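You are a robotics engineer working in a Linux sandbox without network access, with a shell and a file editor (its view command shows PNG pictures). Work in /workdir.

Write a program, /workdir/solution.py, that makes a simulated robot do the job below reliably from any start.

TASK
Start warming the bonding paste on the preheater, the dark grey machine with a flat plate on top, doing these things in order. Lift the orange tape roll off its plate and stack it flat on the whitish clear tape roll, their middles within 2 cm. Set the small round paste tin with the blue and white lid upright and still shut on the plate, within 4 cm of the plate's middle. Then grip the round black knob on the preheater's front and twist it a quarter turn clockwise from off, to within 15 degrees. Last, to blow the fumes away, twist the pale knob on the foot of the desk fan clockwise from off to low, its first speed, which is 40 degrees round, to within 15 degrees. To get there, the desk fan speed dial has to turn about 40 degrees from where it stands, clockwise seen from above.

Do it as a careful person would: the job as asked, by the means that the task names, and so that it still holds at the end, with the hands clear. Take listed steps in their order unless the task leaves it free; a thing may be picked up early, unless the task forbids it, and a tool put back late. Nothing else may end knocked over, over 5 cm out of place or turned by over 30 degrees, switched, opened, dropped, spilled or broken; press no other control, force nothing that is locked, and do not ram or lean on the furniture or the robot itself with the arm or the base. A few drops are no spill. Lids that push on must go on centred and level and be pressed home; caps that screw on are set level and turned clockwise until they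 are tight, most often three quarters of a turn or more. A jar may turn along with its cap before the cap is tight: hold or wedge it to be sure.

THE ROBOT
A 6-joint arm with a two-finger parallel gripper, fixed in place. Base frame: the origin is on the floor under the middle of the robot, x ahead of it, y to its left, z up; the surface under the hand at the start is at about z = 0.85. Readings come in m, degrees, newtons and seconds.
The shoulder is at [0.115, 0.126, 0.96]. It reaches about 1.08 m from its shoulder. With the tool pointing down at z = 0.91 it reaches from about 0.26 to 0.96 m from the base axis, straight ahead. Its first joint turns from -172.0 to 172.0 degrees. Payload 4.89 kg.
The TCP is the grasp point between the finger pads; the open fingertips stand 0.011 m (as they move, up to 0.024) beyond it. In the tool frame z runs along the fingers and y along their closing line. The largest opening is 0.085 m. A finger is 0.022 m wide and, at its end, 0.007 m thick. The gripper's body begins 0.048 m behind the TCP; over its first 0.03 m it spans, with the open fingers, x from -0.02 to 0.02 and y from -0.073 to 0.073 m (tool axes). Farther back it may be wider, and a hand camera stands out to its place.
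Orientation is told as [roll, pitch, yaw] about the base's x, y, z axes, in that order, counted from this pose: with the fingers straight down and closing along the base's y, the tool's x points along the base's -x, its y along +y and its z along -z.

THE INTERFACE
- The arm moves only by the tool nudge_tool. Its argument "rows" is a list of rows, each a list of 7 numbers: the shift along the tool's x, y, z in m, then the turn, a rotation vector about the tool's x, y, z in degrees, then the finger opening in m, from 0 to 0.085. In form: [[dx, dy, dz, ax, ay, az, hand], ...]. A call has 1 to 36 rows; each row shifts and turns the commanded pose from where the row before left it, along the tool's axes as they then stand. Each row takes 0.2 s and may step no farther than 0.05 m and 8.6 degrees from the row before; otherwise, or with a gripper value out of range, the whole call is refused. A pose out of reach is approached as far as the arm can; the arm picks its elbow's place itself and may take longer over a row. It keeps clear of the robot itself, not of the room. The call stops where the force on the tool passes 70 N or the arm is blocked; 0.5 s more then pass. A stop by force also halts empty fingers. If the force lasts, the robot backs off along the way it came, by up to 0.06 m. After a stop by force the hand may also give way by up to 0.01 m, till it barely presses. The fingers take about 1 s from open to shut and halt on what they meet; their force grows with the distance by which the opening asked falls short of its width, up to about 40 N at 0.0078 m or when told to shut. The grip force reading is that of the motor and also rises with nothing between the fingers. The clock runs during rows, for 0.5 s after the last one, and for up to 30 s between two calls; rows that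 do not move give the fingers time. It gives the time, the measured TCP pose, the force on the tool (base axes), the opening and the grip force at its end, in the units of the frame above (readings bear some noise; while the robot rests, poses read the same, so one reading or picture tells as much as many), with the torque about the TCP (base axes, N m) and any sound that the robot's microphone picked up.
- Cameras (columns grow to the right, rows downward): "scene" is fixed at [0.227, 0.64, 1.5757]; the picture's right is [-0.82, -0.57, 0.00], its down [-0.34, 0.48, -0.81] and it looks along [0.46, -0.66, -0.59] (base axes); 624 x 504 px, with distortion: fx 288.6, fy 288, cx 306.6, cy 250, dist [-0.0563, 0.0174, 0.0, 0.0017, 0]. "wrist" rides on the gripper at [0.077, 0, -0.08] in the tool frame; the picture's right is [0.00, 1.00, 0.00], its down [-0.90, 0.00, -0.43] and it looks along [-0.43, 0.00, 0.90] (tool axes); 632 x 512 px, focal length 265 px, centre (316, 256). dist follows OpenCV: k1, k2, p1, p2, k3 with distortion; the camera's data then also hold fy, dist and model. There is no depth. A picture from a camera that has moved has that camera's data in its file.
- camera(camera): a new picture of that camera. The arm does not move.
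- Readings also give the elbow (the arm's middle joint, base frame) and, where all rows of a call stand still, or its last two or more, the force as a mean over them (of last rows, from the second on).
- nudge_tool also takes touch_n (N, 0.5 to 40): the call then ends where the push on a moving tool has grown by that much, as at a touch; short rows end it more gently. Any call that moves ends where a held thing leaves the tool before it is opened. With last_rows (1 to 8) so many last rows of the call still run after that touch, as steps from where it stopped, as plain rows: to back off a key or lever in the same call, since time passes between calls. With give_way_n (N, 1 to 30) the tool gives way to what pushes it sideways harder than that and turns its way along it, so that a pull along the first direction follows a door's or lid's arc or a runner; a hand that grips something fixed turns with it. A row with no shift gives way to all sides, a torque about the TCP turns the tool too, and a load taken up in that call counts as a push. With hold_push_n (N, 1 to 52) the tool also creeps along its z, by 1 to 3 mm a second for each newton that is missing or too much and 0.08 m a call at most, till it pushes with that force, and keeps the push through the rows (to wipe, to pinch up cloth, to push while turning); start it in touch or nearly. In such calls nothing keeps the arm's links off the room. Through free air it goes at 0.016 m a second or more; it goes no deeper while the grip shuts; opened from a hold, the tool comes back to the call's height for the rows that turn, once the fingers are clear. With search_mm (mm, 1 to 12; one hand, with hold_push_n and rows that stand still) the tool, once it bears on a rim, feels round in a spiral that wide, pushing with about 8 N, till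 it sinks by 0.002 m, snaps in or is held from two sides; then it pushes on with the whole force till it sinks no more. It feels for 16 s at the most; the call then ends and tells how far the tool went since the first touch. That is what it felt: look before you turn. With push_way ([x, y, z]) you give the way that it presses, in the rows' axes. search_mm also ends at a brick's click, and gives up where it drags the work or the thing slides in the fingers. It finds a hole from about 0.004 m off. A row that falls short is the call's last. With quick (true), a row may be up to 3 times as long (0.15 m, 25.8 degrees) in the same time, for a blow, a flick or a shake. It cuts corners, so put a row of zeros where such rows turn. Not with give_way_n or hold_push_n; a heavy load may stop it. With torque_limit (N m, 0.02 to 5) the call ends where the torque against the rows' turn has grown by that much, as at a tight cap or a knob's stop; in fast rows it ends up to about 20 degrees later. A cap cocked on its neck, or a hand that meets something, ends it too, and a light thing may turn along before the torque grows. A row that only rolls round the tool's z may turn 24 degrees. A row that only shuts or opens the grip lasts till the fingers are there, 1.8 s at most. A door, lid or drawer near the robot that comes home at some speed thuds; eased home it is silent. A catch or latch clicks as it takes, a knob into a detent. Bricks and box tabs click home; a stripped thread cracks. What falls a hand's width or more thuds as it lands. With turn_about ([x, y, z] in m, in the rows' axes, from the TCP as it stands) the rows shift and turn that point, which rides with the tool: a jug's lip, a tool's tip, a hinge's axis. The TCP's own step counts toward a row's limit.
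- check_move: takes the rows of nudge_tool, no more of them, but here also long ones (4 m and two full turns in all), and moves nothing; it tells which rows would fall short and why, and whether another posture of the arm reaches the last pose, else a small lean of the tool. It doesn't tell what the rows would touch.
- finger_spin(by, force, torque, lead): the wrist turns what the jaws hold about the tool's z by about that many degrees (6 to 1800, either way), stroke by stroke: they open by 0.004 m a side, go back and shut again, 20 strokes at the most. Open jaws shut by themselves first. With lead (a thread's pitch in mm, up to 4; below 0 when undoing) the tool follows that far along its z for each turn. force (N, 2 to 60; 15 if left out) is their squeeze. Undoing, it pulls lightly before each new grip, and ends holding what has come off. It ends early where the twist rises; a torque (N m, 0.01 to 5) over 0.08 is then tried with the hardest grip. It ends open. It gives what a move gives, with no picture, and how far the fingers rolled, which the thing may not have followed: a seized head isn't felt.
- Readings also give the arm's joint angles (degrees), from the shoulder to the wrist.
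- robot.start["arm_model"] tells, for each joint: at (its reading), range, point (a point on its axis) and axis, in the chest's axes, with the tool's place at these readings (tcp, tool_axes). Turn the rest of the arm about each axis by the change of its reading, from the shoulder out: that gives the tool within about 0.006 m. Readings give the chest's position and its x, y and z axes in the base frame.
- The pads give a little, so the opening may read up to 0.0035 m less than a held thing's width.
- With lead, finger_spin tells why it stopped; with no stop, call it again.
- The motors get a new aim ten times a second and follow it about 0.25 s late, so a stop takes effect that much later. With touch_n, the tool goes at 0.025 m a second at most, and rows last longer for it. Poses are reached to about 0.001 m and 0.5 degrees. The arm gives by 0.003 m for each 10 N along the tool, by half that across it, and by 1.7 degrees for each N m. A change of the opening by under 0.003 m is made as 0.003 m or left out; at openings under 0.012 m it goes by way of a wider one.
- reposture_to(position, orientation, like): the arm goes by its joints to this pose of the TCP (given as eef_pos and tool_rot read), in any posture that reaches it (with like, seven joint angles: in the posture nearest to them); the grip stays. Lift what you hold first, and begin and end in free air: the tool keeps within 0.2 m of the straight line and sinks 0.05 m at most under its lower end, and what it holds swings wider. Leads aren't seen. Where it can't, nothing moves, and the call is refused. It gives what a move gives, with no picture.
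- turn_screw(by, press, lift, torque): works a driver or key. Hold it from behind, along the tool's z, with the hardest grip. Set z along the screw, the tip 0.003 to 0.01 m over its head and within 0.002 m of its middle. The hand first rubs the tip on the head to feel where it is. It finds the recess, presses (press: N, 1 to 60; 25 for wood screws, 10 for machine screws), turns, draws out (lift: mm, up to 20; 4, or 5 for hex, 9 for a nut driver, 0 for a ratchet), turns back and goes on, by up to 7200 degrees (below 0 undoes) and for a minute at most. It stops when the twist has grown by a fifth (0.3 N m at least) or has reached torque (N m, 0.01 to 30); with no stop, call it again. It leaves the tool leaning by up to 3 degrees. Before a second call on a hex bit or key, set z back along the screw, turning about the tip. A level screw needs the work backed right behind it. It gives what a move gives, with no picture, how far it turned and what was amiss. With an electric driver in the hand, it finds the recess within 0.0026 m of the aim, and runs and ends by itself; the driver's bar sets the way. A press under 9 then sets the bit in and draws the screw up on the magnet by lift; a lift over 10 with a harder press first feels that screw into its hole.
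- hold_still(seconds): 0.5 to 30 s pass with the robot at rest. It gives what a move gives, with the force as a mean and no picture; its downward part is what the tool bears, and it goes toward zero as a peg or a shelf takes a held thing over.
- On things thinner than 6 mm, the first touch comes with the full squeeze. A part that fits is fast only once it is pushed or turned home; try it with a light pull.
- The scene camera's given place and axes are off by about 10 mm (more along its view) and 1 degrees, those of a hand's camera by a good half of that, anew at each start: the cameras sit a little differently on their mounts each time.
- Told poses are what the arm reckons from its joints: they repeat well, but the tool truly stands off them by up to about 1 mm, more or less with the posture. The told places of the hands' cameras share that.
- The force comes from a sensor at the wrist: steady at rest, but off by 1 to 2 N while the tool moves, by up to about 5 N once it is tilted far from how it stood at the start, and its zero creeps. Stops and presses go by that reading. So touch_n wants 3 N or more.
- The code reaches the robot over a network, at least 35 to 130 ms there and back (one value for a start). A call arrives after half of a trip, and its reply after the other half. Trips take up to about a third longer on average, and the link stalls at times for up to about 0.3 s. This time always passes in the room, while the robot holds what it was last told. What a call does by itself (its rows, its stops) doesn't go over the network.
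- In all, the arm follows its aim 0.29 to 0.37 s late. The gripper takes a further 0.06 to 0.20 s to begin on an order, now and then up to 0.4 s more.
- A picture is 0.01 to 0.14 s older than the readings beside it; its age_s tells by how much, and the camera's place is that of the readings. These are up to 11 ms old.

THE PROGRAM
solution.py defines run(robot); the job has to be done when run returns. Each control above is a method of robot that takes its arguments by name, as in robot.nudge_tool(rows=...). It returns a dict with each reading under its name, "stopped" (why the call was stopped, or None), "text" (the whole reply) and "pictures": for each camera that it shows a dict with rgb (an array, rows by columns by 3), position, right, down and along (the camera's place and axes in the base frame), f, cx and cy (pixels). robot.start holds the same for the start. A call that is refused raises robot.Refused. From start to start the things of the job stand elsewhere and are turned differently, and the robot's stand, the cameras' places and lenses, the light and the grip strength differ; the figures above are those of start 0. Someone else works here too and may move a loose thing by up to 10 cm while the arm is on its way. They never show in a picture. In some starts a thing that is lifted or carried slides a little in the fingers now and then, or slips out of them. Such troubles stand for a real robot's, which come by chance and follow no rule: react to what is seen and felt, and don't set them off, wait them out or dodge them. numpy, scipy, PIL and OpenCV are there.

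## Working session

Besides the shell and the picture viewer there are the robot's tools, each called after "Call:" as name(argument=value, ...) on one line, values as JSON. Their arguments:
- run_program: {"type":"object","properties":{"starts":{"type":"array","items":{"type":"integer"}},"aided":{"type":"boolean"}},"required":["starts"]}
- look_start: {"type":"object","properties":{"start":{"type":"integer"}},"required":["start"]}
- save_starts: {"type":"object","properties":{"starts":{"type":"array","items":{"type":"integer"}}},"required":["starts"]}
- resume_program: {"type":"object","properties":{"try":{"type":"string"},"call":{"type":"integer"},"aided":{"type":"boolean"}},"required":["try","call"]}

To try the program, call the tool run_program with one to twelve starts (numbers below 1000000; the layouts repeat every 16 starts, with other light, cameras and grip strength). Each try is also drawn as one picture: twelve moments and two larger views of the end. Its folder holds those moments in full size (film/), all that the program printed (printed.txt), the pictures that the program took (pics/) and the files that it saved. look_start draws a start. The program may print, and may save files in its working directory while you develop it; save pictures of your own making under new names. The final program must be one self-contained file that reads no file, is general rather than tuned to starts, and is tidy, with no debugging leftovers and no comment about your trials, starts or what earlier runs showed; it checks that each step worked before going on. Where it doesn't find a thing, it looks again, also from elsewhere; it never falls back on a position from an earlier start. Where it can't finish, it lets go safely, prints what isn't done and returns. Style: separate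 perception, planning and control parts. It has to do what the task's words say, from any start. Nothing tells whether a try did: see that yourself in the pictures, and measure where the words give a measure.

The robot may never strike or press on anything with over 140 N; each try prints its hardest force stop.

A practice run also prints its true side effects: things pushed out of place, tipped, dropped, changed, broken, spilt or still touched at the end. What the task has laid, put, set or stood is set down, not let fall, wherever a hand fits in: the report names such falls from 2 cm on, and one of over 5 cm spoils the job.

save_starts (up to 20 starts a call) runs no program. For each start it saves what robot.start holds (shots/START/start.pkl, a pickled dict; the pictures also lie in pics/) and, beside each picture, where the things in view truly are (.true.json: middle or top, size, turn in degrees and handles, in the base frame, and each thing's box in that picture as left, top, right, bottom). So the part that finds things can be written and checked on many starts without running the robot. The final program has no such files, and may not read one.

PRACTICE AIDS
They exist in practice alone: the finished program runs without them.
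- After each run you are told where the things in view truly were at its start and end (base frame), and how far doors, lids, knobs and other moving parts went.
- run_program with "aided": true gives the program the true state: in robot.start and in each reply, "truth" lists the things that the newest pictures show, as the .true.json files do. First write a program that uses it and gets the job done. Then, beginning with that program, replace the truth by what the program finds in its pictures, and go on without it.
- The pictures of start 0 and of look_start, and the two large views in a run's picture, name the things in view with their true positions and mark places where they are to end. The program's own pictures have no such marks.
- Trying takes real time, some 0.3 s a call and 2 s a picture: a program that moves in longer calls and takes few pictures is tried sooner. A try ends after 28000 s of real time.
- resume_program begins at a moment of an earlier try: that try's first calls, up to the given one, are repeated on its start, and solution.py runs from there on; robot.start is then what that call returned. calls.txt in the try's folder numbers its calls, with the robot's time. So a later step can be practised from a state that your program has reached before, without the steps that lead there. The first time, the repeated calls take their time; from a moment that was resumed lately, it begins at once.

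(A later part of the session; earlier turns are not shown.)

```bash
cd /workdir/dev; cat p3_things.py p4_plan.py
```

```text
# ----------------------------------------------------------------------------------------------
# Perception: the things of the job
# ----------------------------------------------------------------------------------------------

# Edges of the open hand's left half in the tool frame: of a finger pad, and of the palm.
HAND_EDGES = [
    ((-0.011, 0.0433, -0.026), (-0.011, 0.0433, 0.008)),
    ((-0.008, 0.043, 0.0109), (0.008, 0.043, 0.0109)),
    ((0.011, 0.0435, 0.0081), (0.011, 0.049, 0.0081)),
    ((0.011, 0.0435, -0.0261), (0.011, 0.0485, -0.0261)),
    ((0.011, 0.050, -0.022), (0.011, 0.050, 0.0)),
    ((0.0103, 0.0072, -0.0485), (0.0103, 0.0142, -0.0485)),
    ((0.011, 0.0, -0.0513), (0.011, 0.0072, -0.0488)),
]


def find_mount(pictures):
    """How the wrist camera truly sits, from where the open hand shows in its pictures."""
    camera = Pose(CAMERA_PLACE, turn(Y, -CAMERA_PITCH) @ np.column_stack([Y, -X, Z]))
    edges = []
    for start, end in np.array(HAND_EDGES):
        edges.append(line(camera.local(start), camera.local(end), "light"))
        edges.append(line(camera.local(end * [1, -1, 1]), camera.local(start * [1, -1, 1]), "light"))
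    blend = np.mean([picture["rgb"] for picture in pictures], axis=0)   # only the hand stays sharp
    view = View(dict(pictures[0], rgb=blend, position=np.zeros(3), right=X, down=Y, along=Z))
    shifts = grid(span(0.018, 0.001), span(0.018, 0.001), span(0.028, 0.002))
    guesses = scan([view], lambda eye: edges, view.camera, shifts, count=12)
    hand = best_fit([refine([view], lambda eye: edges, guess, [0.01] * 3 + [0.5] * 3) for guess in guesses], 0.55)
    return hand and hand.relative(view.camera)


# Outlines take the eye's place in the thing's own frame. Rolls and tin have their origin in the
# middle of their underside.

def orange_outline(eye):
    return [silhouette(eye, ROLL_RADIUS, 0, ORANGE_HEIGHT, "orange", 46),
            inverse(silhouette(eye, ROLL_BORE, ORANGE_HEIGHT, 0, "orange", 34))]


def clear_outline(eye):
    return [arc(ROLL_RADIUS, CLEAR_HEIGHT, "red"), inverse(arc(ROLL_BORE, CLEAR_HEIGHT, "red"))]


def tin_outline(eye):
    """The label and the lid's outline; from below, the grey underside and the near side of the lid."""
    lip = TIN_HEIGHT - LID_HEIGHT
    if eye[2] < lip:
        return [inverse(arc(TIN_RADIUS, 0, "grey", count=50)), inverse(near_arc(eye, LID_RADIUS, TIN_HEIGHT, "blue", 26))]
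    return [arc(LABEL_RADIUS, TIN_HEIGHT, "red", count=30), inverse(arc(LABEL_RADIUS, TIN_HEIGHT, "blue", count=20)),
            silhouette(eye, LID_RADIUS, lip, TIN_HEIGHT, "blue", 26)]


def preheater_outline(eye):
    """The preheater's origin is the middle of its plate's top, with x from its front to its back."""
    corner = np.array([PLATE_DEPTH, PLATE_WIDTH]) / 2
    right, back, left, _ = rectangle(-corner, corner, 0, "any", (10, 14))
    front = rectangle(-corner, corner, -PLATE_THICKNESS, "light", (10, 8))[3]
    low_left, low_right = (np.array([-PANEL_SETBACK, y, PANEL_BOTTOM - PLATE_HEIGHT])
                           for y in (PANEL_WIDTH / 2, -PANEL_WIDTH / 2))
    return [right, back._replace(tone="grey"), left, front, line(low_left, low_right, "any", 14),
            line(low_left, low_left + 0.04 * Z, "any", 3), line(low_right, low_right + 0.04 * Z, "any", 3)]


def pointer_outline(eye):
    """The knob's origin is on the panel, with z out of it and x along the white pointer."""
    return rectangle((0, -POINTER_WIDTH / 2), (POINTER_LENGTH, POINTER_WIDTH / 2), KNOB_LENGTH, "light", (8, 2))


def foot_outline(eye):
    return [near_arc(eye, FOOT_RADIUS, 0.002, "grey", 30), far_arc(eye, FOOT_RADIUS, FOOT_HEIGHT, "grey", 30)]


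def dial_body_outline(eye):
    """The dial's origin is on top of the boss, with z up and x along its rib."""
    return [near_arc(eye, DIAL_RADIUS, 0.001, "light", 14), near_arc(eye, DIAL_RADIUS, DIAL_HEIGHT, "light", 8),
            far_arc(eye, DIAL_RADIUS, DIAL_HEIGHT, "light", 10), *flanks(eye, DIAL_RADIUS, 0, DIAL_HEIGHT, "light"),
            near_arc(eye, BOSS_RADIUS, 0, "light", 18), *flanks(eye, BOSS_RADIUS, -BOSS_WALL, 0, "any")]


def rib_outline(eye):
    corner = np.array([RIB_LENGTH, RIB_WIDTH]) / 2
    return rectangle(-corner, corner, DIAL_HEIGHT + RIB_HEIGHT, "light", (10, 3))


def search_area(near):
    """Where to scan for a thing: round a point if one is given, else all over the bench in reach."""
    if near is None:
        return level([0.77, 0.05, BENCH_Z]), grid(span(0.30, 0.004), span(0.52, 0.004))
    return level(near).lifted_to(BENCH_Z), grid(span(0.13, 0.003), span(0.13, 0.003))


def leanings(radius, height, most):
    """The stances in which a fallen round thing may rest on its rim, tilted by up to `most`."""
    stances = []
    for tilt in range(15, most + 1, 15):
        sin, cos = np.sin(np.radians(tilt)), np.cos(np.radians(tilt))
        stances += [Pose((radius * sin + height * max(0, -cos)) * Z, turn(heading(azimuth), tilt))
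                    for azimuth in np.linspace(0, 360, round(24 * sin), endpoint=False)]
    return stances


def fit_parallel(views, outline, guesses, height_spread):
    return [refine(views, outline, guess, [0.006, 0.006, height_spread, 0, 0, 0]) for guess in guesses]


def fit_leaning(views, outline, guesses):
    """Fits that are free to lean; they are marked down, so they count only where they are clearly better."""
    fits = [refine(views, outline, guess, [0.01, 0.01, 0.01, 10, 10, 0], (8, 6, 5, 4, 3, 2, 2)) for guess in guesses]
    return [fit._replace(support=fit.support - 0.08) for fit in fits]


def find_lying(views, outline, near, flat, fallen, least, has_its_colour):
    """The pose of a round thing in one of the flat stances or, failing a good fit, of the fallen ones."""
    guesses = [guess for stance in flat for guess in scan(views, outline, *search_area(near), [stance], count=3)]
    fits = fit_parallel(views, outline, guesses, 0) + fit_leaning(views, outline, guesses)
    fits = [fit for fit in fits if has_its_colour(views, fit.pose)]
    if near is not None and not best_fit(fits, least + 0.15):
        guesses = scan(views, outline, *search_area(near), fallen, count=12)
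        fits += [fit for fit in fit_leaning(views, outline, guesses) if has_its_colour(views, fit.pose)]
    return best_fit(fits, least)


def find_at_hand(view, outline, expected):
    """The pose of a thing at or between the fingers, close to where it is expected."""
    shifts = grid(span(0.012, 0.002), span(0.012, 0.002), span(0.012, 0.002))
    guesses = [expected, *scan([view], outline, expected, shifts, count=2)]
    return best_fit(fit_parallel([view], outline, guesses, 0.004) + fit_leaning([view], outline, guesses), 0.35)


def find_orange_roll(views, near=None):
    flat = [level(height * Z) for height in (0, CLEAR_HEIGHT, PLATE_HEIGHT)]
    return find_lying(views, orange_outline, near, flat, leanings(ROLL_RADIUS, ORANGE_HEIGHT, 90), 0.45, has_orange_top)


def has_orange_top(views, roll):
    top = roll.place(arc(ROLL_MIDWALL, ORANGE_HEIGHT, None).points)
    return any(np.median(toned(view.colours(top), "orange")) > 0.3 for view in views)


def find_tin(views, near=None):
    flat = [level(0 * Z), level(PLATE_HEIGHT * Z), Pose(TIN_HEIGHT * Z, turn(Y, 180))]
    return find_lying(views, tin_outline, near, flat, leanings(LID_RADIUS, TIN_HEIGHT, 165), 0.55, has_blue_lid)


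def has_blue_lid(views, tin):
    side = tin.place(arc(LID_RADIUS, TIN_HEIGHT - LID_HEIGHT / 2, None).points)
    return any(np.percentile(toned(view.colours(side), "blue"), 75) > 0.3 for view in views)


def find_clear_roll(views, near=None):
    guesses = scan(views, clear_outline, *search_area(near), count=6)
    fits = [refine(views, clear_outline, guess, [0.006, 0.006, 0, 0, 0, 0], (3, 2, 2)) for guess in guesses]
    return best_fit([fit for fit in fits if has_whitish_top(views, fit.pose)], 0.45)


def has_whitish_top(views, roll):
    """Whether the roll's top is lighter in all three colours than what shows through its bore."""
    top = roll.place(arc(ROLL_MIDWALL, CLEAR_HEIGHT, None).points)
    bore = roll.place(arc(ROLL_BORE / 2, CLEAR_HEIGHT, None).points)
    return any((np.median(view.colours(top), axis=0) - np.median(view.colours(bore), axis=0)).min() > 0.1
               for view in views)


def find_preheater(views):
    shifts = grid(span(0.21, 0.006), span(0.36, 0.006))
    guesses = scan(views[:1], preheater_outline, level([0.82, 0.05, PLATE_Z]), shifts, spins(span(30, 2.5)), count=6)
    return best_fit([refine(views, preheater_outline, guess, [0.01, 0.01, 0, 0, 0, 2]) for guess in guesses], 0.5)


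def find_knob(views, preheater):
    """The knob's frame while its pointer stands at off, straight up."""
    panel = preheater.carry(Pose(KNOB_PLACE, np.column_stack([Z, Y, -X])))
    shifts = grid(span(0.002, 0.001), span(0.012, 0.001), span(0.014, 0.001))
    guesses = scan(views, pointer_outline, panel, shifts, count=8)
    fits = [refine(views, pointer_outline, guess, [0.001, 0.003, 0.003, 0, 0, 0], (3, 4, 4)) for guess in guesses]
    return best_fit([fit for fit in fits if shows_pointer(views, fit.pose)], 0.6)


def shows_pointer(views, knob):
    """Whether the pointer is clearly lighter than all the rest of the knob's face."""
    pointer = knob.place(line(KNOB_LENGTH * Z, KNOB_LENGTH * Z + POINTER_LENGTH * X, None).points)
    face = knob.place(arc(0.6 * KNOB_RADIUS, KNOB_LENGTH, None, 45, 315).points)
    return all(np.median(view.colours(pointer).mean(axis=1)) > view.colours(face).mean(axis=1).max() + 0.3
               for view in views)


def read_knob(views, knob):
    """How far the knob stands clockwise from off, or None."""
    guesses = scan(views, pointer_outline, knob, grid(span(0.003, 0.001), span(0.003, 0.001)), spins(span(180, 4.0)), count=4)
    fits = [refine(views, pointer_outline, guess, [0.002, 0.002, 0, 0, 0, 5], (3, 4, 4)) for guess in guesses]
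    turned = best_fit([fit for fit in fits if shows_pointer(views, fit.pose)], 0.6)
    return turned and -bearing(knob.relative(turned).axes[:, 0])


def find_fan_foot(views):
    guesses = scan(views, foot_outline, *search_area(None), count=6)
    return best_fit([refine(views, foot_outline, guess, [0.01, 0.01, 0, 0, 0, 0]) for guess in guesses], 0.35)


def find_dial(views, foot):
    """The dial's frame; its x axis lies along the rib, the way that leads to the foot's middle."""
    shifts = grid(span(FOOT_RADIUS - 0.02, 0.002), span(FOOT_RADIUS - 0.02, 0.002))
    guesses = scan(views, dial_body_outline, foot.shifted(BOSS_HEIGHT * Z), shifts, count=5)
    body = best_fit([refine(views, dial_body_outline, guess, [0.003, 0.003, 0.0005, 0, 0, 0], (3, 2, 2))
                     for guess in guesses], 0.4)
    if body is None:
        return None
    guesses = scan(views, rib_outline, body, grid(span(0.001, 0.001), span(0.001, 0.001)), spins(span(90, 3.0)), count=3)
    rib = best_fit([refine(views, rib_outline, guess, [0.001, 0.001, 0.001, 0, 0, 5], (2, 2, 2)) for guess in guesses], 0.4)
    if rib is None:
        return None
    inward = bearing(foot.origin - body.origin)
    return level(body.origin, inward + wrap(bearing(rib.axes[:, 0]) - inward, 180))


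def hues(colours):
    """Log colours without their lightness, so that they are the same in sun and shade."""
    plain = np.log(np.maximum(np.exp(colours) - 7, 3))
    return plain - plain.mean(axis=-1, keepdims=True)


def find_bench_hue(view, preheater):
    in_front = grid(np.linspace(-0.32, -0.15, 12), np.linspace(-0.2, 0.2, 20), [-PLATE_HEIGHT]).reshape(-1, 3)
    return np.median(hues(view.colours(preheater.place(in_front))), axis=0)


def clutter(views, bench_hue, points):
    """For points on the bench: 0 where some view shows its bare top, up to 1 where none does."""
    least = np.ones(points.shape[:-1])
    for view in views:
        change = np.linalg.norm(hues(view.colours(points)) - bench_hue, axis=-1)
        least = np.minimum(least, np.where(view.shows(view.project(points)), np.clip(change / 0.1 - 1.2, 0, 1), 1))
    return least


# ----------------------------------------------------------------------------------------------
# Planning
# ----------------------------------------------------------------------------------------------

MARGIN = 0.015                  # kept between the hand and the preheater or the fan
CRUISE_Z = BENCH_Z + 0.10       # the hand travels above this, over all that lies on the bench
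LIFT = 0.015                    # a carried thing passes this far above the plate
HOVER = 0.035                   # a last look is taken from this far above a grip or a set-down
SPINS = spins(range(0, 360, 15))
WORST_COST = 40.0

# A round thing to carry: the pads close on `width`, at one of the `offsets` from its middle along
# their closing line, with the fingers pointing into its top face at one of the `elevations`.
Loose = namedtuple("Loose", "name find outline radius height width opening offsets elevations")
ORANGE_ROLL = Loose("orange tape roll", find_orange_roll, orange_outline, ROLL_RADIUS, ORANGE_HEIGHT,
                    ROLL_RADIUS - ROLL_BORE, 0.030, (ROLL_MIDWALL, -ROLL_MIDWALL), (90, 78, 70, 60, 110, 130, 145))
TIN = Loose("paste tin", find_tin, tin_outline, LID_RADIUS, TIN_HEIGHT,
            2 * LID_RADIUS, 0.078, (0.0,), (90, 78, 70, 60, 110, 130, 150, -60, -150))

# grip is the tool's pose in the thing's frame. That frame goes from source, by way of clear and
# of the height carry_z, to target.
Transfer = namedtuple("Transfer", "thing grip source clear carry_z target")

# The hand closes at grip, which it reaches from standoff, and swings about the axis through pivot.
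Twist = namedtuple("Twist", "standoff grip pivot axis degrees width opening")


class Layout:
    """Where things stand, as far as is known. The dial's rib lies as it does at off."""

    def __init__(self, overview, preheater, foot, dial):
        self.overview, self.preheater, self.foot, self.dial = overview, preheater, foot, dial
        self.bench_hue = find_bench_hue(overview[0], preheater)
        self.knob = None
        self.last_seen = {}     # poses of the loose things, by the function that finds them

    def clearance(self, poses, opening):
        """The least distance of the hand from the bench, the preheater, the fan's cage and the clear roll."""
        points = np.vstack([pose.place(hand_points(opening)) for pose in poses])
        along, across, up = (self.dial.local(points) - CAGE_PLACE).T
        solids = [points[:, 2:] - BENCH_Z,
                  np.abs(self.preheater.local(points) + PLATE_HEIGHT * Z) - [PANEL_SETBACK, PLATE_WIDTH / 2, PLATE_HEIGHT],
                  np.column_stack([np.abs(along) - CAGE_DEPTH / 2, np.hypot(across, up) - CAGE_RADIUS])]
        if self.knob:
            solids.append(np.abs(self.knob.local(points)) - [KNOB_RADIUS, KNOB_RADIUS + 0.004, KNOB_LENGTH])
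        if find_clear_roll in self.last_seen:
            x, y, z = self.last_seen[find_clear_roll].local(points).T
            solids.append(np.column_stack([np.abs(np.hypot(x, y) - ROLL_MIDWALL) - 0.007, z - CLEAR_HEIGHT]))
        return min((np.linalg.norm(np.maximum(out, 0), axis=1) + np.minimum(out.max(axis=1), 0)).min() for out in solids)

    def floor(self, point):
        """The height of the plate or the bench under a point."""
        over_plate = np.all(np.abs(self.preheater.local(point)[:2]) < [PLATE_DEPTH / 2, PLATE_WIDTH / 2])
        return PLATE_Z if over_plate else BENCH_Z

    def drawn_clear(self, pose, radius):
        """A round thing's pose, drawn back if it lies too near the preheater's front or its knob to rise."""
        inner = self.knob.relative(pose)
        _, aside, out = inner.origin
        room = 0.008 + KNOB_LENGTH * (abs(aside) < radius + 2 * KNOB_RADIUS)
        overlap = room + radius * np.linalg.norm(inner.axes[2, :2]) - out
        if pose.origin[2] < PLATE_Z - 0.01 and 0 < overlap < 0.05:
            return pose.shifted(LIFT * Z + overlap * self.knob.axes[:, 2])
        return pose


def aimed(elevation, azimuth):
    """Tool axes with the fingers pointing `elevation` below level and closing sideways."""
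    return turn(Z, azimuth) @ turn(Y, elevation - 90) @ TOOL_DOWN


def survey_poses():
    """Endless rounds of poses that overlook the bench."""
    return cycle([Pose(np.array([x, y, z]), aimed(elevation, azimuth)) for x, y, z, elevation, azimuth in [
        (0.56, -0.08, 1.22, 70, 0), (0.56, 0.28, 1.22, 70, 0), (0.56, 0.10, 1.22, 70, 0),
        (0.62, 0.05, 1.26, 85, 0), (0.52, 0.30, 1.16, 65, -20), (0.52, -0.12, 1.16, 65, 15)]])


def sweep(path, stride, swing):
    """Poses along a path, without its first, no more than stride and swing apart."""
    poses = []
    for start, end in zip(path, path[1:]):
        shift, rotation = np.split(start.step_to(end), 2)
        count = int(np.ceil(max(np.linalg.norm(shift) / stride, np.linalg.norm(rotation) / swing) - 1e-6))
        poses += [start.stepped(np.concatenate([shift, rotation]) * (k + 1) / count) for k in range(count)]
    return poses


@lru_cache(None)
def hand_points(opening):
    """Points all over the fingers, their links, the hand's base, the wrist and the camera."""
    half = opening / 2
    boxes = [((0, 0, 0), (FINGER_WIDTH / 2, half + FINGER_THICKNESS, finger_reach(opening))),
             ((0, 0, -0.055), (0.02, half + 0.031, 0.025)), ((0, 0, -0.115), (0.036, 0.036, 0.035)),
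             ((0, 0, -0.2), (0.045, 0.045, 0.05)), (CAMERA_PLACE, (0.018, 0.018, 0.018))]
    cube = grid(*[np.linspace(-1, 1, 4)] * 3).reshape(-1, 3)
    return np.vstack([np.add(middle, cube * size) for middle, size in boxes])


def finger_prints(pose, opening):
    """Points on the bench under the two open fingers."""
    sides = np.outer([1, -1], opening / 2 + np.array([0.001, 0.007, 0.014])).ravel()
    points = pose.place(grid(span(0.012, 0.012), sides, [finger_reach(opening)]).reshape(-1, 3))
    return points * [1, 1, 0] + BENCH_Z * Z


def cruising(pose):
    """The pose, raised as far as need be for the whole hand to be above CRUISE_Z."""
    return pose.shifted(max(0.0, CRUISE_Z - pose.place(hand_points(WIDE_OPEN))[:, 2].min()) * Z)


def plan_route(layout, start, goal, opening):
    """Up, across and down; by way of a retreat toward the robot if something is in between."""
    first, last = cruising(start), cruising(goal)
    if layout is None:
        return [first, last, goal]
    wanted = min(MARGIN, layout.clearance([first, last], opening)) - 0.003
    for retreat in (0.0, 0.06, 0.12):
        across = [first, first.shifted(retreat * (Z / 2 - X)), last.shifted(retreat * (Z / 2 - X)), last]
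        if layout.clearance([first, *sweep(across, 0.02, 5.0)], opening) >= wanted:
            break
    return [*across, goal]


def plan_viewpoint(layout, target, distance, pitch, azimuth):
    """A pose with the camera aimed at the target, from farther off if the hand needs the room."""
    axes, sight = aimed(pitch + CAMERA_PITCH, azimuth), aimed(pitch, azimuth)[:, 2]
    for extra in (0.0, 0.02, 0.04, 0.07, 0.1, 0.15, 0.2):
        pose = Pose(target - (distance + extra) * sight - axes @ CAMERA_PLACE, axes)
        if layout.clearance([pose], WIDE_OPEN) > MARGIN:
            break
    return pose


def grip_of(thing, elevation, offset):
    """The tool's pose in a thing's frame, with the shut fingertips 2 mm short of its far face."""
    axes = aimed(abs(elevation), 0)
    slant = FINGER_WIDTH / 2 * axes[0, 2]
    tips = np.array([slant, offset, 0.002 + abs(slant)])
    grip = Pose(tips - finger_reach(thing.width) * axes[:, 2], axes)
    return grip if elevation > 0 else Pose(thing.height * Z, turn(Y, 180)).carry(grip)


def frames_at(place, on_edge=None):
    """The ways to turn a thing's frame about its axis; or, given its radius, to stand it on edge there."""
    stances = [Pose(on_edge * Z, turn(Y, tilt)) for tilt in (90, -90)] if on_edge else [level(0 * Z)]
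    return [place.carry(spin).carry(stance) for spin in SPINS for stance in stances]


def rank_frames(layout, views, thing, frames, grip):
    """A thing's frames with a cost for having the hand in that grip there; best first."""
    ranked = []
    for frame in frames:
        tool = frame.carry(grip)
        yaw, slant = abs(bearing(turn(Z, -90) @ tool.axes[:, 1])), 180 - tool.tilt
        if yaw < 100 and slant < 65:
            cramped = max(0, 1 - layout.clearance([tool.shifted(1.5 * MARGIN * Z)], thing.opening) / MARGIN)
            blocked = max(0, -layout.clearance([tool], thing.opening) / 0.002)
            prints = finger_prints(tool, thing.opening)
            covered = clutter(views, layout.bench_hue, prints).mean() if layout.floor(frame.origin) == BENCH_Z else 0
            ranked.append((yaw / 90 + slant / 60 + (slant / 45) ** 2 + 10 * (cramped + blocked) + 8 * covered, frame))
    return sorted(ranked, key=itemgetter(0))


def plan_transfers(layout, thing, source, views, targets):
    """The ways to move a thing that shows in the views into one of the target frames, best first."""
    short_hop = level_distance(source.origin, targets[0].origin) < 0.12 and source.tilt < 20
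    carry_z = max(source.origin[2] + LIFT, targets[0].origin[2] + LIFT, BENCH_Z + 0.045 if short_hop else PLATE_Z + LIFT)
    plans = []
    for elevation, offset in product(thing.elevations, thing.offsets):
        grip = grip_of(thing, elevation, offset)
        ends = rank_frames(layout, layout.overview, thing, targets, grip)[:1]
        starts = rank_frames(layout, views, thing, frames_at(source), grip)
        plans += [(start_cost + end_cost, Transfer(thing, grip, start, layout.drawn_clear(start, thing.radius), carry_z, end))
                  for (start_cost, start), (end_cost, end) in product(starts, ends)]
    return [plan for cost, plan in sorted(plans, key=itemgetter(0)) if cost < WORST_COST]


def hover_pose(plan):
    return plan.source.carry(plan.grip).stepped([0, 0, -plan.thing.height - HOVER, 0, 0, 0])


def key_poses(plan):
    """The poses that the arm has to reach for a transfer, moved outward for a margin."""
    frames = [plan.source, plan.clear.lifted_to(plan.carry_z), plan.target.lifted_to(plan.carry_z), plan.target]
    poses = [hover_pose(plan), *(frame.carry(plan.grip) for frame in frames)]
    return [pose.shifted(MARGIN * heading(bearing(pose.origin))) for pose in poses]


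def alike(pose, other):
    shift, rotation = np.split(pose.step_to(other), 2)
    return np.linalg.norm(shift) < 0.015 and np.linalg.norm(rotation) < 25


def plan_knob_twist(knob, degrees):
    """Pinch the knob's sides steeply from above, with the fingertips just clear of the panel."""
    inward = -knob.axes[:, 2]
    axes = aimed(70, bearing(inward))
    corner = knob.origin - 0.004 * inward - 0.006 * Z
    grip = Pose(corner - finger_reach(2 * KNOB_RADIUS) * axes[:, 2] + FINGER_WIDTH / 2 * axes[:, 0], axes)
    grip = grip.swung(knob.origin, inward, -degrees / 2)
    standoff = grip.shifted(-0.035 * grip.axes[:, 2] - 0.02 * inward)
    return Twist(standoff, grip, knob.origin, inward, degrees, 2 * KNOB_RADIUS, 0.045)


def plan_dial_twist(layout, dial, degrees):
    """Pinch the dial's round body from under the cage, on the side that leaves the hand most room."""
    def grip_at(azimuth):
        axes = aimed(45, azimuth)
        corner = dial.origin + 0.0035 * Z
        return Pose(corner - finger_reach(2 * DIAL_RADIUS) * axes[:, 2] - FINGER_WIDTH / 2 * axes[:, 0], axes)

    def room(middle):
        return layout.clearance([grip_at(middle + share * degrees) for share in (-0.5, 0, 0.5)], 0.05)

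    grip = grip_at(max(bearing(layout.dial.axes[:, 0]) + span(30, 2.0), key=room) + degrees / 2)
    return Twist(grip.shifted(-0.075 * grip.axes[:, 2]), grip, dial.origin, -Z, degrees, 2 * DIAL_RADIUS, 0.05)
```

```bash
cd /workdir/dev; cat p5_ctrl.py p6_job.py; cat build.sh hook.py inject2.py
```

```text
# ----------------------------------------------------------------------------------------------
# Control
# ----------------------------------------------------------------------------------------------

MOST_ROWS = 36
TOUCH_FORCE = 4.0
TWIST_TORQUE = 1.0
SHUT = 0.0


class Mishap(Exception):
    """Something did not go as planned; the step has to look again."""


class Arm:
    """Moves the tool through poses in the base frame and keeps track of where it is told to be."""

    def __init__(self, robot):
        self.robot = robot
        self.reading = robot.start
        self.opening = WIDE_OPEN
        self.aim = self.pose

    @property
    def pose(self):
        rotation = Rotation.from_euler("xyz", self.reading["tool_rot"], degrees=True).as_matrix()
        return Pose(np.asarray(self.reading["eef_pos"], float), rotation @ TOOL_DOWN)

    def rows(self, poses):
        return [[*map(float, before.step_to(after)), self.opening] for before, after in zip([self.aim, *poses], poses)]

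    def reaches(self, poses):
        return "every row is in reach" in self.robot.check_move(rows=self.rows(poses))["text"]

    def follow(self, path, stride, swing, **guards):
        """Go along a path; returns why the robot stopped on the way, or None."""
        poses = sweep([self.aim, *path], stride, swing)
        for first in range(0, len(poses), MOST_ROWS):
            part = poses[first:first + MOST_ROWS]
            self.reading = self.robot.nudge_tool(rows=self.rows(part), **guards)
            strayed = np.linalg.norm(self.pose.origin - part[-1].origin) > 0.005
            self.aim = self.pose if strayed or self.reading["stopped"] else part[-1]
            if self.reading["stopped"]:
                return self.reading["stopped"]
        return None

    def move(self, *path, stride=0.04):
        stopped = self.follow(path, stride, 7.0)
        if stopped:
            raise Mishap(stopped)

    def feel(self, goal):
        """Creep toward the goal until the hand touches something; returns how far short it stopped."""
        stopped = self.follow([goal], 0.003, 1.0, touch_n=TOUCH_FORCE)
        return float(np.linalg.norm(self.pose.origin - goal.origin)) if stopped else 0.0

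    def swing(self, pivot, axis, degrees):
        """Turn about a fixed axis, unless what is held resists."""
        path = [self.aim.swung(pivot, axis, degrees * share) for share in np.linspace(0, 1, 2 + int(abs(degrees) / 4))]
        self.follow(path, 0.02, 5.0, torque_limit=TWIST_TORQUE)

    def set_fingers(self, opening):
        self.opening = opening
        self.reading = self.robot.nudge_tool(rows=self.rows([self.aim]))

    def holds(self, width):
        return self.opening == SHUT and abs(self.reading["opening"] - width) < 0.006

    def picture(self):
        """A wrist picture, once the arm has come to rest."""
        self.set_fingers(self.opening)
        self.aim = self.pose
        return self.robot.camera(camera="wrist")["pictures"]["wrist"]


# ----------------------------------------------------------------------------------------------
# The job
# ----------------------------------------------------------------------------------------------

SLANTS = (0, 0, 10, -10, 5, -5, 15, -15)    # each round of a step looks from this much farther round
STACK_SLACK, TIN_SLACK = 0.010, 0.025
KNOB_TURN, KNOB_SLACK = 90.0, 6.0
DIAL_TURN, DIAL_SLACK = 46.0, 4.0           # the first speed sets in at 40 degrees, so go a little past


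class Job:
    """Each step looks first. It returns True if its work is done, and otherwise has a go at it."""

    def __init__(self, robot):
        self.arm = Arm(robot)
        self.lookouts = survey_poses()
        self.slant = 0
        self.mount = self.layout = self.tin_at_first = self.dial_at_first = None
        self.failed_grips = []
        self.placed = set()     # names of the things that the hand has set down, and not let fall since
        self.load = None        # the transfer under way, while its thing is in the fingers
        self.way_out = None     # the pose to back off to, while the fingers are at a knob

    # Getting about and looking

    def travel(self, goal, opening=WIDE_OPEN):
        first, *rest = plan_route(self.layout, self.arm.aim, goal, opening)
        self.arm.move(first)
        self.arm.opening = opening
        self.arm.move(*rest)

    def look(self):
        return View(self.arm.picture(), self.mount)

    def look_at(self, target, distance, pitch, *azimuths):
        views = []
        for azimuth in azimuths:
            self.travel(plan_viewpoint(self.layout, target, distance, pitch, azimuth + self.slant))
            views.append(self.look())
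        return views

    def look_at_knob(self):
        ahead = bearing(self.layout.preheater.axes[:, 0])
        return self.look_at(self.layout.preheater.place(KNOB_PLACE), 0.17, 30, ahead - 20, ahead + 20)

    def sightings(self, find):
        """Where a thing may be: where it was last seen, then where new pictures of the bench show it."""
        yield self.layout.last_seen.get(find) or find(self.layout.overview)
        for _ in range(3):
            self.travel(next(self.lookouts))
            yield find([self.look()])

    def locate(self, find, name):
        """Find a loose thing and measure it from two sides; returns its pose and those views."""
        for pose in self.sightings(find):
            for _ in range(3):
                if pose is None:
                    break
                target = pose.origin
                views = self.look_at(target, 0.22, 52, -22, 22)
                pose = find(views, target)
                if pose and level_distance(pose.origin, target) < 0.04:
                    self.layout.last_seen[find] = pose
                    return pose, views
        raise Mishap(f"the {name} is not to be seen")

    def clear_roll_top(self, *views):
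        """The middle of the clear roll's top. While it is hidden, it is where it was last seen."""
        known = self.layout.last_seen[find_clear_roll]
        roll = self.layout.last_seen[find_clear_roll] = find_clear_roll(views, known.origin) or known
        return roll.origin + CLEAR_HEIGHT * Z

    # Handling things

    def transfer(self, thing, source, views, targets, follow_target=None):
        """Move a thing into one of the target frames; follow_target tells from a view where they are by now."""
        for plan in plan_transfers(self.layout, thing, source, views, targets):
            untried = not any(alike(plan.source.carry(plan.grip), grip) for grip in self.failed_grips)
            if untried and self.arm.reaches(key_poses(plan)):
                self.pick_up(plan)
                self.set_down(plan, self.line_up(plan, follow_target))
                return
        self.failed_grips.clear()
        raise Mishap(f"the hand cannot get at the {thing.name}")

    def pick_up(self, plan):
        thing, grip = plan.thing, plan.source.carry(plan.grip)
        self.travel(hover_pose(plan), thing.opening)
        seen = find_at_hand(self.look(), thing.outline, plan.source)
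        if seen is None or level_distance(seen.origin, plan.source.origin) > 0.006:
            raise Mishap(f"the {thing.name} no longer shows where it was")
        self.failed_grips.append(grip)
        short = self.arm.feel(grip)
        if short > 0.004:
            raise Mishap(f"the fingers met something on their way to the {thing.name}")
        if short:
            self.arm.move(self.arm.aim.shifted(0.002 * Z))
        self.arm.set_fingers(SHUT)
        self.check_hold(thing.width, thing.name)
        self.failed_grips.clear()
        self.placed.discard(thing.name)
        self.load = plan
        self.arm.move(plan.clear.carry(plan.grip), plan.clear.lifted_to(plan.carry_z).carry(plan.grip), stride=0.02)

    def line_up(self, plan, follow_target):
        """Bring the load over its target, looking on the way down; returns the tool's pose to set it down."""
        thing, target, height = plan.thing, plan.target, plan.carry_z
        lowest = min(height, target.origin[2] + HOVER)
        for _ in range(6):
            self.check_hold(thing.width, thing.name)
            self.arm.move(target.lifted_to(height).carry(plan.grip), stride=0.025)
            view = self.look()
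            spot = follow_target(view) if follow_target else target.origin
            if level_distance(spot, target.origin) > 0.015:
                target = rank_frames(self.layout, self.layout.overview, thing, frames_at(level(spot)), plan.grip)[0][1]
                height = plan.carry_z
            elif height > lowest:
                target, height = Pose(spot, target.axes), lowest
            else:
                expected = self.arm.pose.carry(plan.grip.inverted())
                slid = ((find_at_hand(view, thing.outline, expected) or expected).origin - expected.origin) * [1, 1, 0]
                return Pose(spot - slid, target.axes).carry(plan.grip)
        raise Mishap(f"the place for the {thing.name} does not stay put")

    def set_down(self, plan, pose):
        thing, overshoot = plan.thing, 0.008
        self.arm.move(pose.lifted_to(self.arm.aim.origin[2]), stride=0.02)
        short = self.arm.feel(pose.shifted(-overshoot * Z))
        self.check_hold(thing.width, thing.name)
        if not 0 < short < overshoot + thing.height:
            raise Mishap(f"the {thing.name} did not come to rest where it should")
        self.let_go(thing.opening)
        self.placed.add(thing.name)

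    def check_hold(self, width, name):
        if not self.arm.holds(width):
            raise Mishap(f"the {name} is not in the fingers")

    def twist(self, plan, name):
        self.travel(plan.standoff, plan.opening)
        self.way_out = plan.standoff
        if self.arm.feel(plan.grip) > 0.002:
            raise Mishap(f"the fingers met something on their way to the {name}")
        self.arm.set_fingers(SHUT)
        self.check_hold(plan.width, name)
        self.arm.swing(plan.pivot, plan.axis, plan.degrees)
        self.way_out = self.arm.aim.carry(plan.grip.relative(plan.standoff))
        self.let_go(plan.opening)

    def let_go(self, opening):
        """Open the fingers and draw the hand clear."""
        self.arm.set_fingers(opening)
        if self.load:
            middle = self.arm.pose.carry(self.load.grip.inverted()).origin
            self.layout.last_seen[self.load.thing.find] = level(middle).lifted_to(self.layout.floor(middle))
        self.arm.follow([self.way_out or cruising(self.arm.aim.shifted(HOVER * Z))], 0.02, 5.0)
        self.load = self.way_out = None

    def free_hand(self):
        """After a mishap: put what is still held back where it came from, and let go."""
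        width = self.arm.reading["opening"]
        if self.load and width > 0.004:
            plan = self.load
            above = plan.clear.lifted_to(plan.carry_z).carry(plan.grip)
            self.arm.follow([self.arm.aim.lifted_to(above.origin[2]), above], 0.025, 7.0)
            self.arm.feel(self.arm.aim.lifted_to(plan.source.carry(plan.grip).origin[2] - 0.004))
        self.let_go(min(width + 0.02, WIDE_OPEN) if self.arm.opening == SHUT else self.arm.opening)

    # The steps

    def survey(self):
        pictures = []
        for _ in range(3):
            self.travel(next(self.lookouts))
            pictures.append(self.arm.picture())
        self.mount = self.mount or find_mount(pictures)
        overview = [View(picture, self.mount) for picture in reversed(pictures)]
        preheater, foot = find_preheater(overview), find_fan_foot(overview)
        dial = foot and find_dial(overview, foot)
        if not (self.mount and preheater and dial):
            raise Mishap("the hand, the preheater and the fan do not all show clearly")
        self.layout = Layout(overview, preheater, foot, dial)
        self.layout.knob = find_knob(self.look_at_knob(), preheater)
        if self.layout.knob is None:
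            raise Mishap("the knob does not show on the preheater's front")
        return True

    def stack_rolls(self):
        roll, views = self.locate(find_orange_roll, ORANGE_ROLL.name)
        below = self.layout.last_seen.get(find_clear_roll)
        raised = 0.003 < roll.origin[2] - BENCH_Z < 0.03
        if below and raised and level_distance(roll.origin, below.origin) < 0.15:
            top = self.clear_roll_top(*views)
        else:
            top = self.locate(find_clear_roll, "clear tape roll")[0].origin + CLEAR_HEIGHT * Z
        if ORANGE_ROLL.name in self.placed and rests_at(roll, top, STACK_SLACK):
            return True
        self.transfer(ORANGE_ROLL, roll, views, frames_at(level(top)), self.clear_roll_top)
        return False

    def place_tin(self):
        tin, views = self.locate(find_tin, TIN.name)
        self.tin_at_first = self.tin_at_first or tin
        if TIN.name in self.placed and rests_at(tin, self.layout.preheater.origin, TIN_SLACK):
            return True
        if tin.tilt > 115:      # the hand can right an upturned tin only by way of its edge
            targets = frames_at(level(self.tin_at_first.origin).lifted_to(BENCH_Z), on_edge=LID_RADIUS)
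        else:
            targets = frames_at(level(self.layout.preheater.origin))
        self.transfer(TIN, tin, views, targets)
        return False

    def turn_on_heat(self):
        knob = self.layout.knob
        turned = read_knob(self.look_at_knob(), knob)
        if turned is None:
            raise Mishap("the preheater's knob does not show clearly")
        if abs(turned - KNOB_TURN) < KNOB_SLACK:
            return True
        self.twist(plan_knob_twist(knob, KNOB_TURN - turned), "preheater's knob")
        return False

    def turn_on_fan(self):
        target = self.layout.dial.origin + DIAL_HEIGHT * Z
        dial = find_dial(self.look_at(target, 0.24, 35, bearing(target) - 18, bearing(target) + 22), self.layout.foot)
        if dial is None:
            raise Mishap("the fan's dial does not show clearly")
        self.dial_at_first = self.dial_at_first or dial
        missing = wrap(DIAL_TURN + bearing(self.dial_at_first.relative(dial).axes[:, 0]), 180)
        if abs(missing) < DIAL_SLACK:
            return True
        self.twist(plan_dial_twist(self.layout, dial, missing), "fan's dial")
        return False

    def complete(self, step):
        """Repeat a step until it finds its work done; returns False if it never does."""
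        for self.slant in SLANTS:
            try:
                if step():
                    return True
            except (Mishap, self.arm.robot.Refused) as mishap:
                print(f"Looking again: {mishap}")
                self.free_hand()
        return False

    def withdraw(self):
        rest = Pose(np.array([0.56, 0.05, 1.2]), aimed(75, 0))
        self.arm.follow(plan_route(self.layout, self.arm.aim, rest, self.arm.opening), 0.04, 7.0)


def rests_at(pose, spot, slack):
    return level_distance(pose.origin, spot) < slack and abs(pose.origin[2] - spot[2]) < 0.005 and pose.tilt < 5


def run(robot):
    job = Job(robot)
    steps = [(job.survey, "find the preheater and the fan"),
             (job.stack_rolls, "stack the orange roll on the clear one"),
             (job.place_tin, "set the tin on the plate"),
             (job.turn_on_heat, "turn the preheater's knob"),
             (job.turn_on_fan, "turn the fan to low"),
             (job.place_tin, "see that the tin is still on the plate"),
             (job.stack_rolls, "see that the rolls are still stacked")]
    while steps and job.complete(steps[0][0]):
        steps.pop(0)
    job.withdraw()
    print("Not done: " + "; ".join(words for _, words in steps) if steps else "The job is done.")
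#!/bin/bash
cd /workdir/dev; cat p[0-9]_*.py > ../solution.py; [ "$1" = dev ] && cat hook.py >> ../solution.py; python3 -m py_compile ../solution.py && wc -l ../solution.py


# ---- dev logging ----
import time as _t
_log=open('log.txt','w')
def _f(v):
    if isinstance(v,Pose): return '[%s t%.1f y%.1f]'%(' '.join('%.4f'%x for x in v.origin),v.tilt,bearing(v.axes[:,0]))
    if isinstance(v,float): return '%.4f'%v
    return str(v)[:160]
def _say(*a): _log.write(' '.join(_f(x) for x in a)+'\n'); _log.flush()
_bf=best_fit
def best_fit(fits,least):
    import sys
    r=_bf(fits,least); fs=sorted(fits,key=lambda f:-f.support)
    o=[f.support for f in fs if np.linalg.norm(f.pose.origin-fs[0].pose.origin)>.012]
    fr=sys._getframe(1); nm=fr.f_code.co_name
    if 'outline' in fr.f_locals: nm=nm+':'+fr.f_locals['outline'].__name__
    if round(least,2) in(.6,.7) and nm.startswith('find_lying'): return r
    _say('  fit',nm,r,'sup %.2f 2nd %.2f'%(fs[0].support if fs else 0,o[0] if o else 0)); return r
def _wrap(cls,n):
    f=getattr(cls,n)
    def g(self,*a,**k):
        if cls is Job: _say('>',n,*[x for x in a if isinstance(x,(str,float))],*([a[0].source,a[0].target,a[0].grip] if a and isinstance(a[0],Transfer) else []),*([a[0].grip,float(a[0].degrees)] if a and isinstance(a[0],Twist) else []))
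        try: r=f(self,*a,**k)
        except Mishap as m: _say('! ',n,m); raise
        if cls is Arm:
            d=self.reading
            if n=='picture': _say('  pic',self.robot_pics()) 
            elif n=='reaches': _say('  reach',r)
            else: _say('   ',d['clock'],n,d['eef_pos'],d['tool_rot'],'F',d['contact_force'],'T',d['torque'],'o',d['opening'],d['gripper_force'],r if r is not None else '')
        return r
    setattr(cls,n,g)
_n=[0]
def _pics(self): _n[0]+=1; return _n[0]
Arm.robot_pics=_pics
for n in('follow','feel','set_fingers','picture','reaches'): _wrap(Arm,n)
for n in('survey','stack_rolls','place_tin','turn_on_heat','turn_on_fan','pick_up','line_up','set_down','twist','free_hand','let_go'): _wrap(Job,n)

# ---- dev fault injection ----
import random
_rng=random.Random()
_left={'orange tape roll':1,'paste tin':1}
_job=[None]
_init=Job.__init__
def _i(self,robot): _init(self,robot); _job[0]=self
Job.__init__=_i
_mv=Arm.move
def _move(self,*path,stride=.04):
    j=_job[0]
    if j and j.load and _left[j.load.thing.name] and level_distance(self.aim.origin,path[-1].origin)>.1:
        th=j.load.thing; _left[th.name]-=1
        ps=sweep([self.aim,*path],stride,7); xs=np.array([j.layout.preheater.local(p.carry(j.load.grip.inverted()).origin)[0] for p in ps])
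        want=_rng.uniform(*RANGE[th.name]); k=int(np.argmin(np.abs(xs-want)))
        rows=self.rows(ps)
        for r in rows[k:]: r[6]=th.width+.008
        self.reading=self.robot.nudge_tool(rows=rows[:k+5]); self.aim=self.pose
        _say('DROP',th.name,float(xs[k])); self.set_fingers(0.0)
        raise Mishap('injected')
    _mv(self,*path,stride=stride)
Arm.move=_move
RANGE={'orange tape roll':(-.25,-.04),'paste tin':(-.2,-.1)}
```

```bash
cd /workdir/runs; ls | tail -15; ls 012_start508; grep -v '^    ' 012_start508/log.txt | head -80
```

```text
011_start403
011_start404
011_start405
011_start406
011_start407
012_start496
012_start498
012_start504
012_start505
012_start506
012_start507
012_start508
012_start509
012_start510
012_start511
calls.txt
film
film.png
log.txt
pics
printed.txt
solution.py
> survey
  pic 1
  pic 2
  pic 3
  fit find_mount [-0.0012 0.0003 0.0071 t0.2 y0.3] sup 0.97 2nd 0.49
  fit find_preheater [0.9297 0.1032 0.9280 t0.0 y-0.4] sup 0.80 2nd 0.58
  fit find_fan_foot [0.9745 -0.2382 0.8500 t0.0 y0.0] sup 0.75 2nd 0.28
  fit find_dial [0.9143 -0.2102 0.8854 t0.0 y0.0] sup 0.74 2nd 0.38
  fit find_dial [0.9150 -0.2106 0.8861 t0.0 y-24.1] sup 0.93 2nd 0.00
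  pic 4
  pic 5
  fit find_knob [0.8208 0.0492 0.8847 t90.0 y0.0] sup 1.00 2nd 0.00
> stack_rolls
  fit find_lying:orange_outline [0.8987 0.0554 0.9280 t0.0 y0.0] sup 0.87 2nd 0.00
  pic 6
  pic 7
  fit find_lying:orange_outline [0.8937 0.0563 0.9280 t0.0 y0.0] sup 0.69 2nd 0.40
  fit find_clear_roll [0.6960 0.1478 0.8500 t0.0 y0.0] sup 1.00 2nd 0.31
  pic 8
  pic 9
  fit find_clear_roll [0.6952 0.1484 0.8500 t0.0 y0.0] sup 0.85 2nd 0.17
  reach True
> pick_up [0.8937 0.0563 0.9280 t0.0 y0.0] [0.6952 0.1484 0.8620 t0.0 y0.0] [0.0000 0.0420 0.0270 t180.0 y180.0]
  pic 10
  fit find_at_hand:orange_outline [0.8934 0.0554 0.9272 t0.0 y0.0] sup 0.78 2nd 0.09
> line_up [0.8937 0.0563 0.9280 t0.0 y0.0] [0.6952 0.1484 0.8620 t0.0 y0.0] [0.0000 0.0420 0.0270 t180.0 y180.0]
DROP orange tape roll -0.2349
!  line_up injected
!  stack_rolls injected
> free_hand
> let_go 0.0200
> stack_rolls
  pic 11
  pic 12
  fit find_lying:orange_outline [0.7038 0.1544 0.8620 t0.0 y0.0] sup 0.77 2nd 0.32
  fit find_clear_roll [0.6951 0.1483 0.8500 t0.0 y0.0] sup 0.58 2nd 0.18
  reach True
> pick_up [0.7038 0.1544 0.8620 t0.0 y0.0] [0.6951 0.1483 0.8620 t0.0 y0.0] [0.0000 0.0420 0.0270 t180.0 y180.0]
  pic 13
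  fit find_at_hand:orange_outline [0.7031 0.1547 0.8631 t0.0 y0.0] sup 0.75 2nd 0.10
> line_up [0.7038 0.1544 0.8620 t0.0 y0.0] [0.6951 0.1483 0.8620 t0.0 y0.0] [0.0000 0.0420 0.0270 t180.0 y180.0]
  pic 14
  fit find_clear_roll None sup 0.45 2nd 0.27
  fit find_at_hand:orange_outline [0.6947 0.1498 0.8956 t0.6 y-0.1] sup 0.63 2nd 0.08
> set_down [0.7038 0.1544 0.8620 t0.0 y0.0] [0.6951 0.1483 0.8620 t0.0 y0.0] [0.0000 0.0420 0.0270 t180.0 y180.0]
> let_go 0.0300
> stack_rolls
  pic 15
  pic 16
  fit find_lying:orange_outline [0.6973 0.1476 0.8620 t0.0 y0.0] sup 0.83 2nd 0.36
  fit find_clear_roll None sup 0.34 2nd 0.21
> place_tin
  fit find_lying:tin_outline [0.7098 -0.0118 0.8500 t0.0 y0.0] sup 0.98 2nd 0.69
  pic 17
  pic 18
  fit find_lying:tin_outline [0.7090 -0.0108 0.8500 t0.0 y0.0] sup 0.95 2nd 0.58
  reach True
> pick_up [0.7090 -0.0108 0.8500 t0.0 y0.0] [0.9297 0.1032 0.9280 t0.0 y0.0] [0.0000 0.0000 0.0222 t180.0 y180.0]
  pic 19
  fit find_at_hand:tin_outline [0.7078 -0.0105 0.8517 t0.0 y0.0] sup 0.91 2nd 0.18
> line_up [0.7090 -0.0108 0.8500 t0.0 y0.0] [0.9297 0.1032 0.9280 t0.0 y0.0] [0.0000 0.0000 0.0222 t180.0 y180.0]
DROP paste tin -0.1980
!  line_up injected
!  place_tin injected
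> free_hand
> let_go 0.0200
> place_tin
  pic 20
  pic 21
  fit find_lying:tin_outline [0.7126 -0.0085 0.8500 t0.0 y0.0] sup 0.95 2nd 0.49
  pic 22
  pic 23
  fit find_lying:tin_outline [0.7133 -0.0082 0.8500 t0.0 y0.0] sup 0.93 2nd 0.59
  reach True
> pick_up [0.7133 -0.0082 0.8500 t0.0 y0.0] [0.9297 0.1032 0.9280 t0.0 y0.0] [0.0000 0.0000 0.0222 t180.0 y180.0]
  pic 24
  fit find_at_hand:tin_outline [0.7121 -0.0081 0.8517 t0.0 y0.0] sup 0.94 2nd 0.15
> line_up [0.7133 -0.0082 0.8500 t0.0 y0.0] [0.9297 0.1032 0.9280 t0.0 y0.0] [0.0000 0.0000 0.0222 t180.0 y180.0]
  pic 25
  fit find_at_hand:tin_outline [0.9281 0.1026 0.9439 t0.1 y0.0] sup 0.76 2nd 0.21
```

```bash
cd /workdir/runs; cat 012_start508/printed.txt; cat 012_start509/printed.txt; grep -v '^    ' 012_start509/log.txt | sed -n 13,62p; grep -v '^    ' 012_start498/log.txt | sed -n 20,62p
```

```text
Looking again: injected
Looking again: injected
The job is done.
Looking again: injected
Looking again: injected
The job is done.
> stack_rolls
  fit find_lying:orange_outline [0.9485 0.2000 0.9280 t0.0 y0.0] sup 0.89 2nd 0.25
  pic 6
  pic 7
  fit find_lying:orange_outline [0.9421 0.2002 0.9280 t0.0 y0.0] sup 0.66 2nd 0.32
  fit find_clear_roll [0.7423 0.2581 0.8500 t0.0 y0.0] sup 1.00 2nd 0.00
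  pic 8
  pic 9
  fit find_clear_roll [0.7413 0.2586 0.8500 t0.0 y0.0] sup 0.97 2nd 0.34
  reach False
  reach False
  reach False
  reach False
  reach False
  reach False
  reach False
  reach False
  reach False
  reach False
  reach False
  reach False
  reach False
  reach False
  reach True
> pick_up [0.9421 0.2002 0.9280 t0.0 y0.0] [0.7413 0.2586 0.8620 t0.0 y0.0] [-0.0029 0.0420 0.0287 t168.0 y180.0]
  pic 10
  fit find_at_hand:orange_outline [0.9424 0.1990 0.9265 t0.0 y0.0] sup 0.66 2nd 0.13
> line_up [0.9421 0.2002 0.9280 t0.0 y0.0] [0.7413 0.2586 0.8620 t0.0 y0.0] [-0.0029 0.0420 0.0287 t168.0 y180.0]
DROP orange tape roll -0.1654
!  line_up injected
!  stack_rolls injected
> free_hand
> let_go 0.0200
> stack_rolls
  pic 11
  pic 12
  fit find_lying:orange_outline [0.7638 0.2585 0.8620 t0.0 y0.0] sup 0.72 2nd 0.45
  fit find_clear_roll [0.7408 0.2597 0.8500 t0.0 y0.0] sup 0.84 2nd 0.29
  reach True
> pick_up [0.7638 0.2585 0.8620 t0.0 y0.0] [0.7408 0.2597 0.8620 t0.0 y0.0] [0.0000 -0.0420 0.0270 t180.0 y180.0]
  pic 13
  fit find_at_hand:orange_outline [0.7638 0.2572 0.8637 t3.1 y0.0] sup 0.65 2nd 0.19
> line_up [0.7638 0.2585 0.8620 t0.0 y0.0] [0.7408 0.2597 0.8620 t0.0 y0.0] [0.0000 -0.0420 0.0270 t180.0 y180.0]
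  pic 14
  fit find_clear_roll None sup 0.33 2nd 0.21
  fit find_at_hand:orange_outline [0.7409 0.2587 0.8950 t0.2 y-0.1] sup 0.57 2nd 0.16
> set_down [0.7638 0.2585 0.8620 t0.0 y0.0] [0.7408 0.2597 0.8620 t0.0 y0.0] [0.0000 -0.0420 0.0270 t180.0 y180.0]
> let_go 0.0300
> stack_rolls
  pic 15
  pic 9
  fit find_clear_roll [0.6169 0.2668 0.8500 t0.0 y0.0] sup 0.91 2nd 0.18
  reach True
> pick_up [0.8557 0.1889 0.9280 t0.0 y0.0] [0.6169 0.2668 0.8620 t0.0 y0.0] [0.0000 0.0420 0.0270 t180.0 y180.0]
  pic 10
  fit find_at_hand:orange_outline [0.8571 0.1869 0.9261 t0.0 y0.0] sup 0.72 2nd 0.09
> line_up [0.8557 0.1889 0.9280 t0.0 y0.0] [0.6169 0.2668 0.8620 t0.0 y0.0] [0.0000 0.0420 0.0270 t180.0 y180.0]
DROP orange tape roll -0.1285
!  line_up injected
!  stack_rolls injected
> free_hand
> let_go 0.0200
> stack_rolls
  pic 11
  pic 12
  fit find_lying:orange_outline [0.6949 0.2152 0.8500 t0.0 y0.0] sup 0.85 2nd 0.32
  pic 13
  pic 14
  fit find_lying:orange_outline [0.6948 0.2150 0.8500 t0.0 y0.0] sup 0.82 2nd 0.28
  pic 15
  pic 16
  fit find_clear_roll [0.6169 0.2668 0.8500 t0.0 y0.0] sup 0.88 2nd 0.00
  reach True
> pick_up [0.6948 0.2150 0.8500 t0.0 y0.0] [0.6169 0.2668 0.8620 t0.0 y0.0] [0.0000 0.0420 0.0270 t180.0 y180.0]
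  pic 17
  fit find_at_hand:orange_outline [0.6946 0.2153 0.8508 t0.0 y0.0] sup 0.60 2nd 0.12
> line_up [0.6948 0.2150 0.8500 t0.0 y0.0] [0.6169 0.2668 0.8620 t0.0 y0.0] [0.0000 0.0420 0.0270 t180.0 y180.0]
  pic 18
  fit find_clear_roll [0.6173 0.2667 0.8500 t0.0 y0.0] sup 0.62 2nd 0.32
  fit find_at_hand:orange_outline [0.6162 0.2685 0.8957 t2.6 y0.1] sup 0.52 2nd 0.00
> set_down [0.6948 0.2150 0.8500 t0.0 y0.0] [0.6169 0.2668 0.8620 t0.0 y0.0] [0.0000 0.0420 0.0270 t180.0 y180.0]
> let_go 0.0300
> stack_rolls
  pic 19
  pic 20
  fit find_lying:orange_outline [0.6181 0.2655 0.8620 t0.0 y0.0] sup 0.76 2nd 0.37
  fit find_clear_roll None sup 0.00 2nd 0.00
> place_tin
  fit find_lying:tin_outline [0.6573 -0.0118 0.8515 t6.4 y0.1] sup 0.87 2nd 0.70
  pic 21
  pic 22
  fit find_lying:tin_outline [0.6568 -0.0106 0.8500 t0.0 y0.0] sup 0.91 2nd 0.62
  reach True
```

```bash
cd /workdir/runs; for s in 496 498 504 505 506 507 508 509 510 511; do echo == $s; grep -A8 'DROP orange' 012_start$s/log.txt | grep DROP; grep 'pick_up' 012_start$s/log.txt | head -2 | tail -1 | cut -c1-100; done
```

```text
== 496
DROP orange tape roll -0.1274
> pick_up [0.7592 0.0752 0.8926 t68.6 y54.9] [0.6142 0.1001 0.8620 t0.0 y0.0] [0.0115 0.0420 0.0253 
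== 498
DROP orange tape roll -0.1285
> pick_up [0.6948 0.2150 0.8500 t0.0 y0.0] [0.6169 0.2668 0.8620 t0.0 y0.0] [0.0000 0.0420 0.0270 t1
== 504
DROP orange tape roll -0.1793
> pick_up [0.7122 0.1444 0.8500 t0.0 y0.0] [0.5973 0.1972 0.8620 t0.0 y0.0] [0.0000 0.0420 0.0270 t1
== 505
DROP orange tape roll -0.2234
> pick_up [0.6867 0.1946 0.8500 t0.0 y0.0] [0.5814 0.1346 0.8620 t0.0 y0.0] [0.0000 0.0420 0.0270 t1
== 506
DROP orange tape roll -0.0687
> pick_up [0.8295 0.2609 0.9280 t0.0 y0.0] [0.6237 0.2687 0.8620 t0.0 y0.0] [0.0000 0.0420 0.0270 t1
== 507
DROP orange tape roll -0.2085
> pick_up [0.6946 0.1277 0.8500 t0.0 y0.0] [0.5582 0.1996 0.8620 t0.0 y0.0] [0.0000 0.0420 0.0270 t1
== 508
DROP orange tape roll -0.2349
> pick_up [0.7038 0.1544 0.8620 t0.0 y0.0] [0.6951 0.1483 0.8620 t0.0 y0.0] [0.0000 0.0420 0.0270 t1
== 509
DROP orange tape roll -0.1654
> pick_up [0.7638 0.2585 0.8620 t0.0 y0.0] [0.7408 0.2597 0.8620 t0.0 y0.0] [0.0000 -0.0420 0.0270 t
== 510
DROP orange tape roll -0.1703
> pick_up [0.7185 0.2161 0.8500 t0.0 y0.0] [0.5904 0.1825 0.8620 t0.0 y0.0] [0.0000 0.0420 0.0270 t1
== 511
DROP orange tape roll -0.2492
> pick_up [0.6317 0.1903 0.8575 t9.1 y-0.1] [0.5641 0.1849 0.8620 t0.0 y0.0] [0.0000 0.0420 0.0270 t
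```

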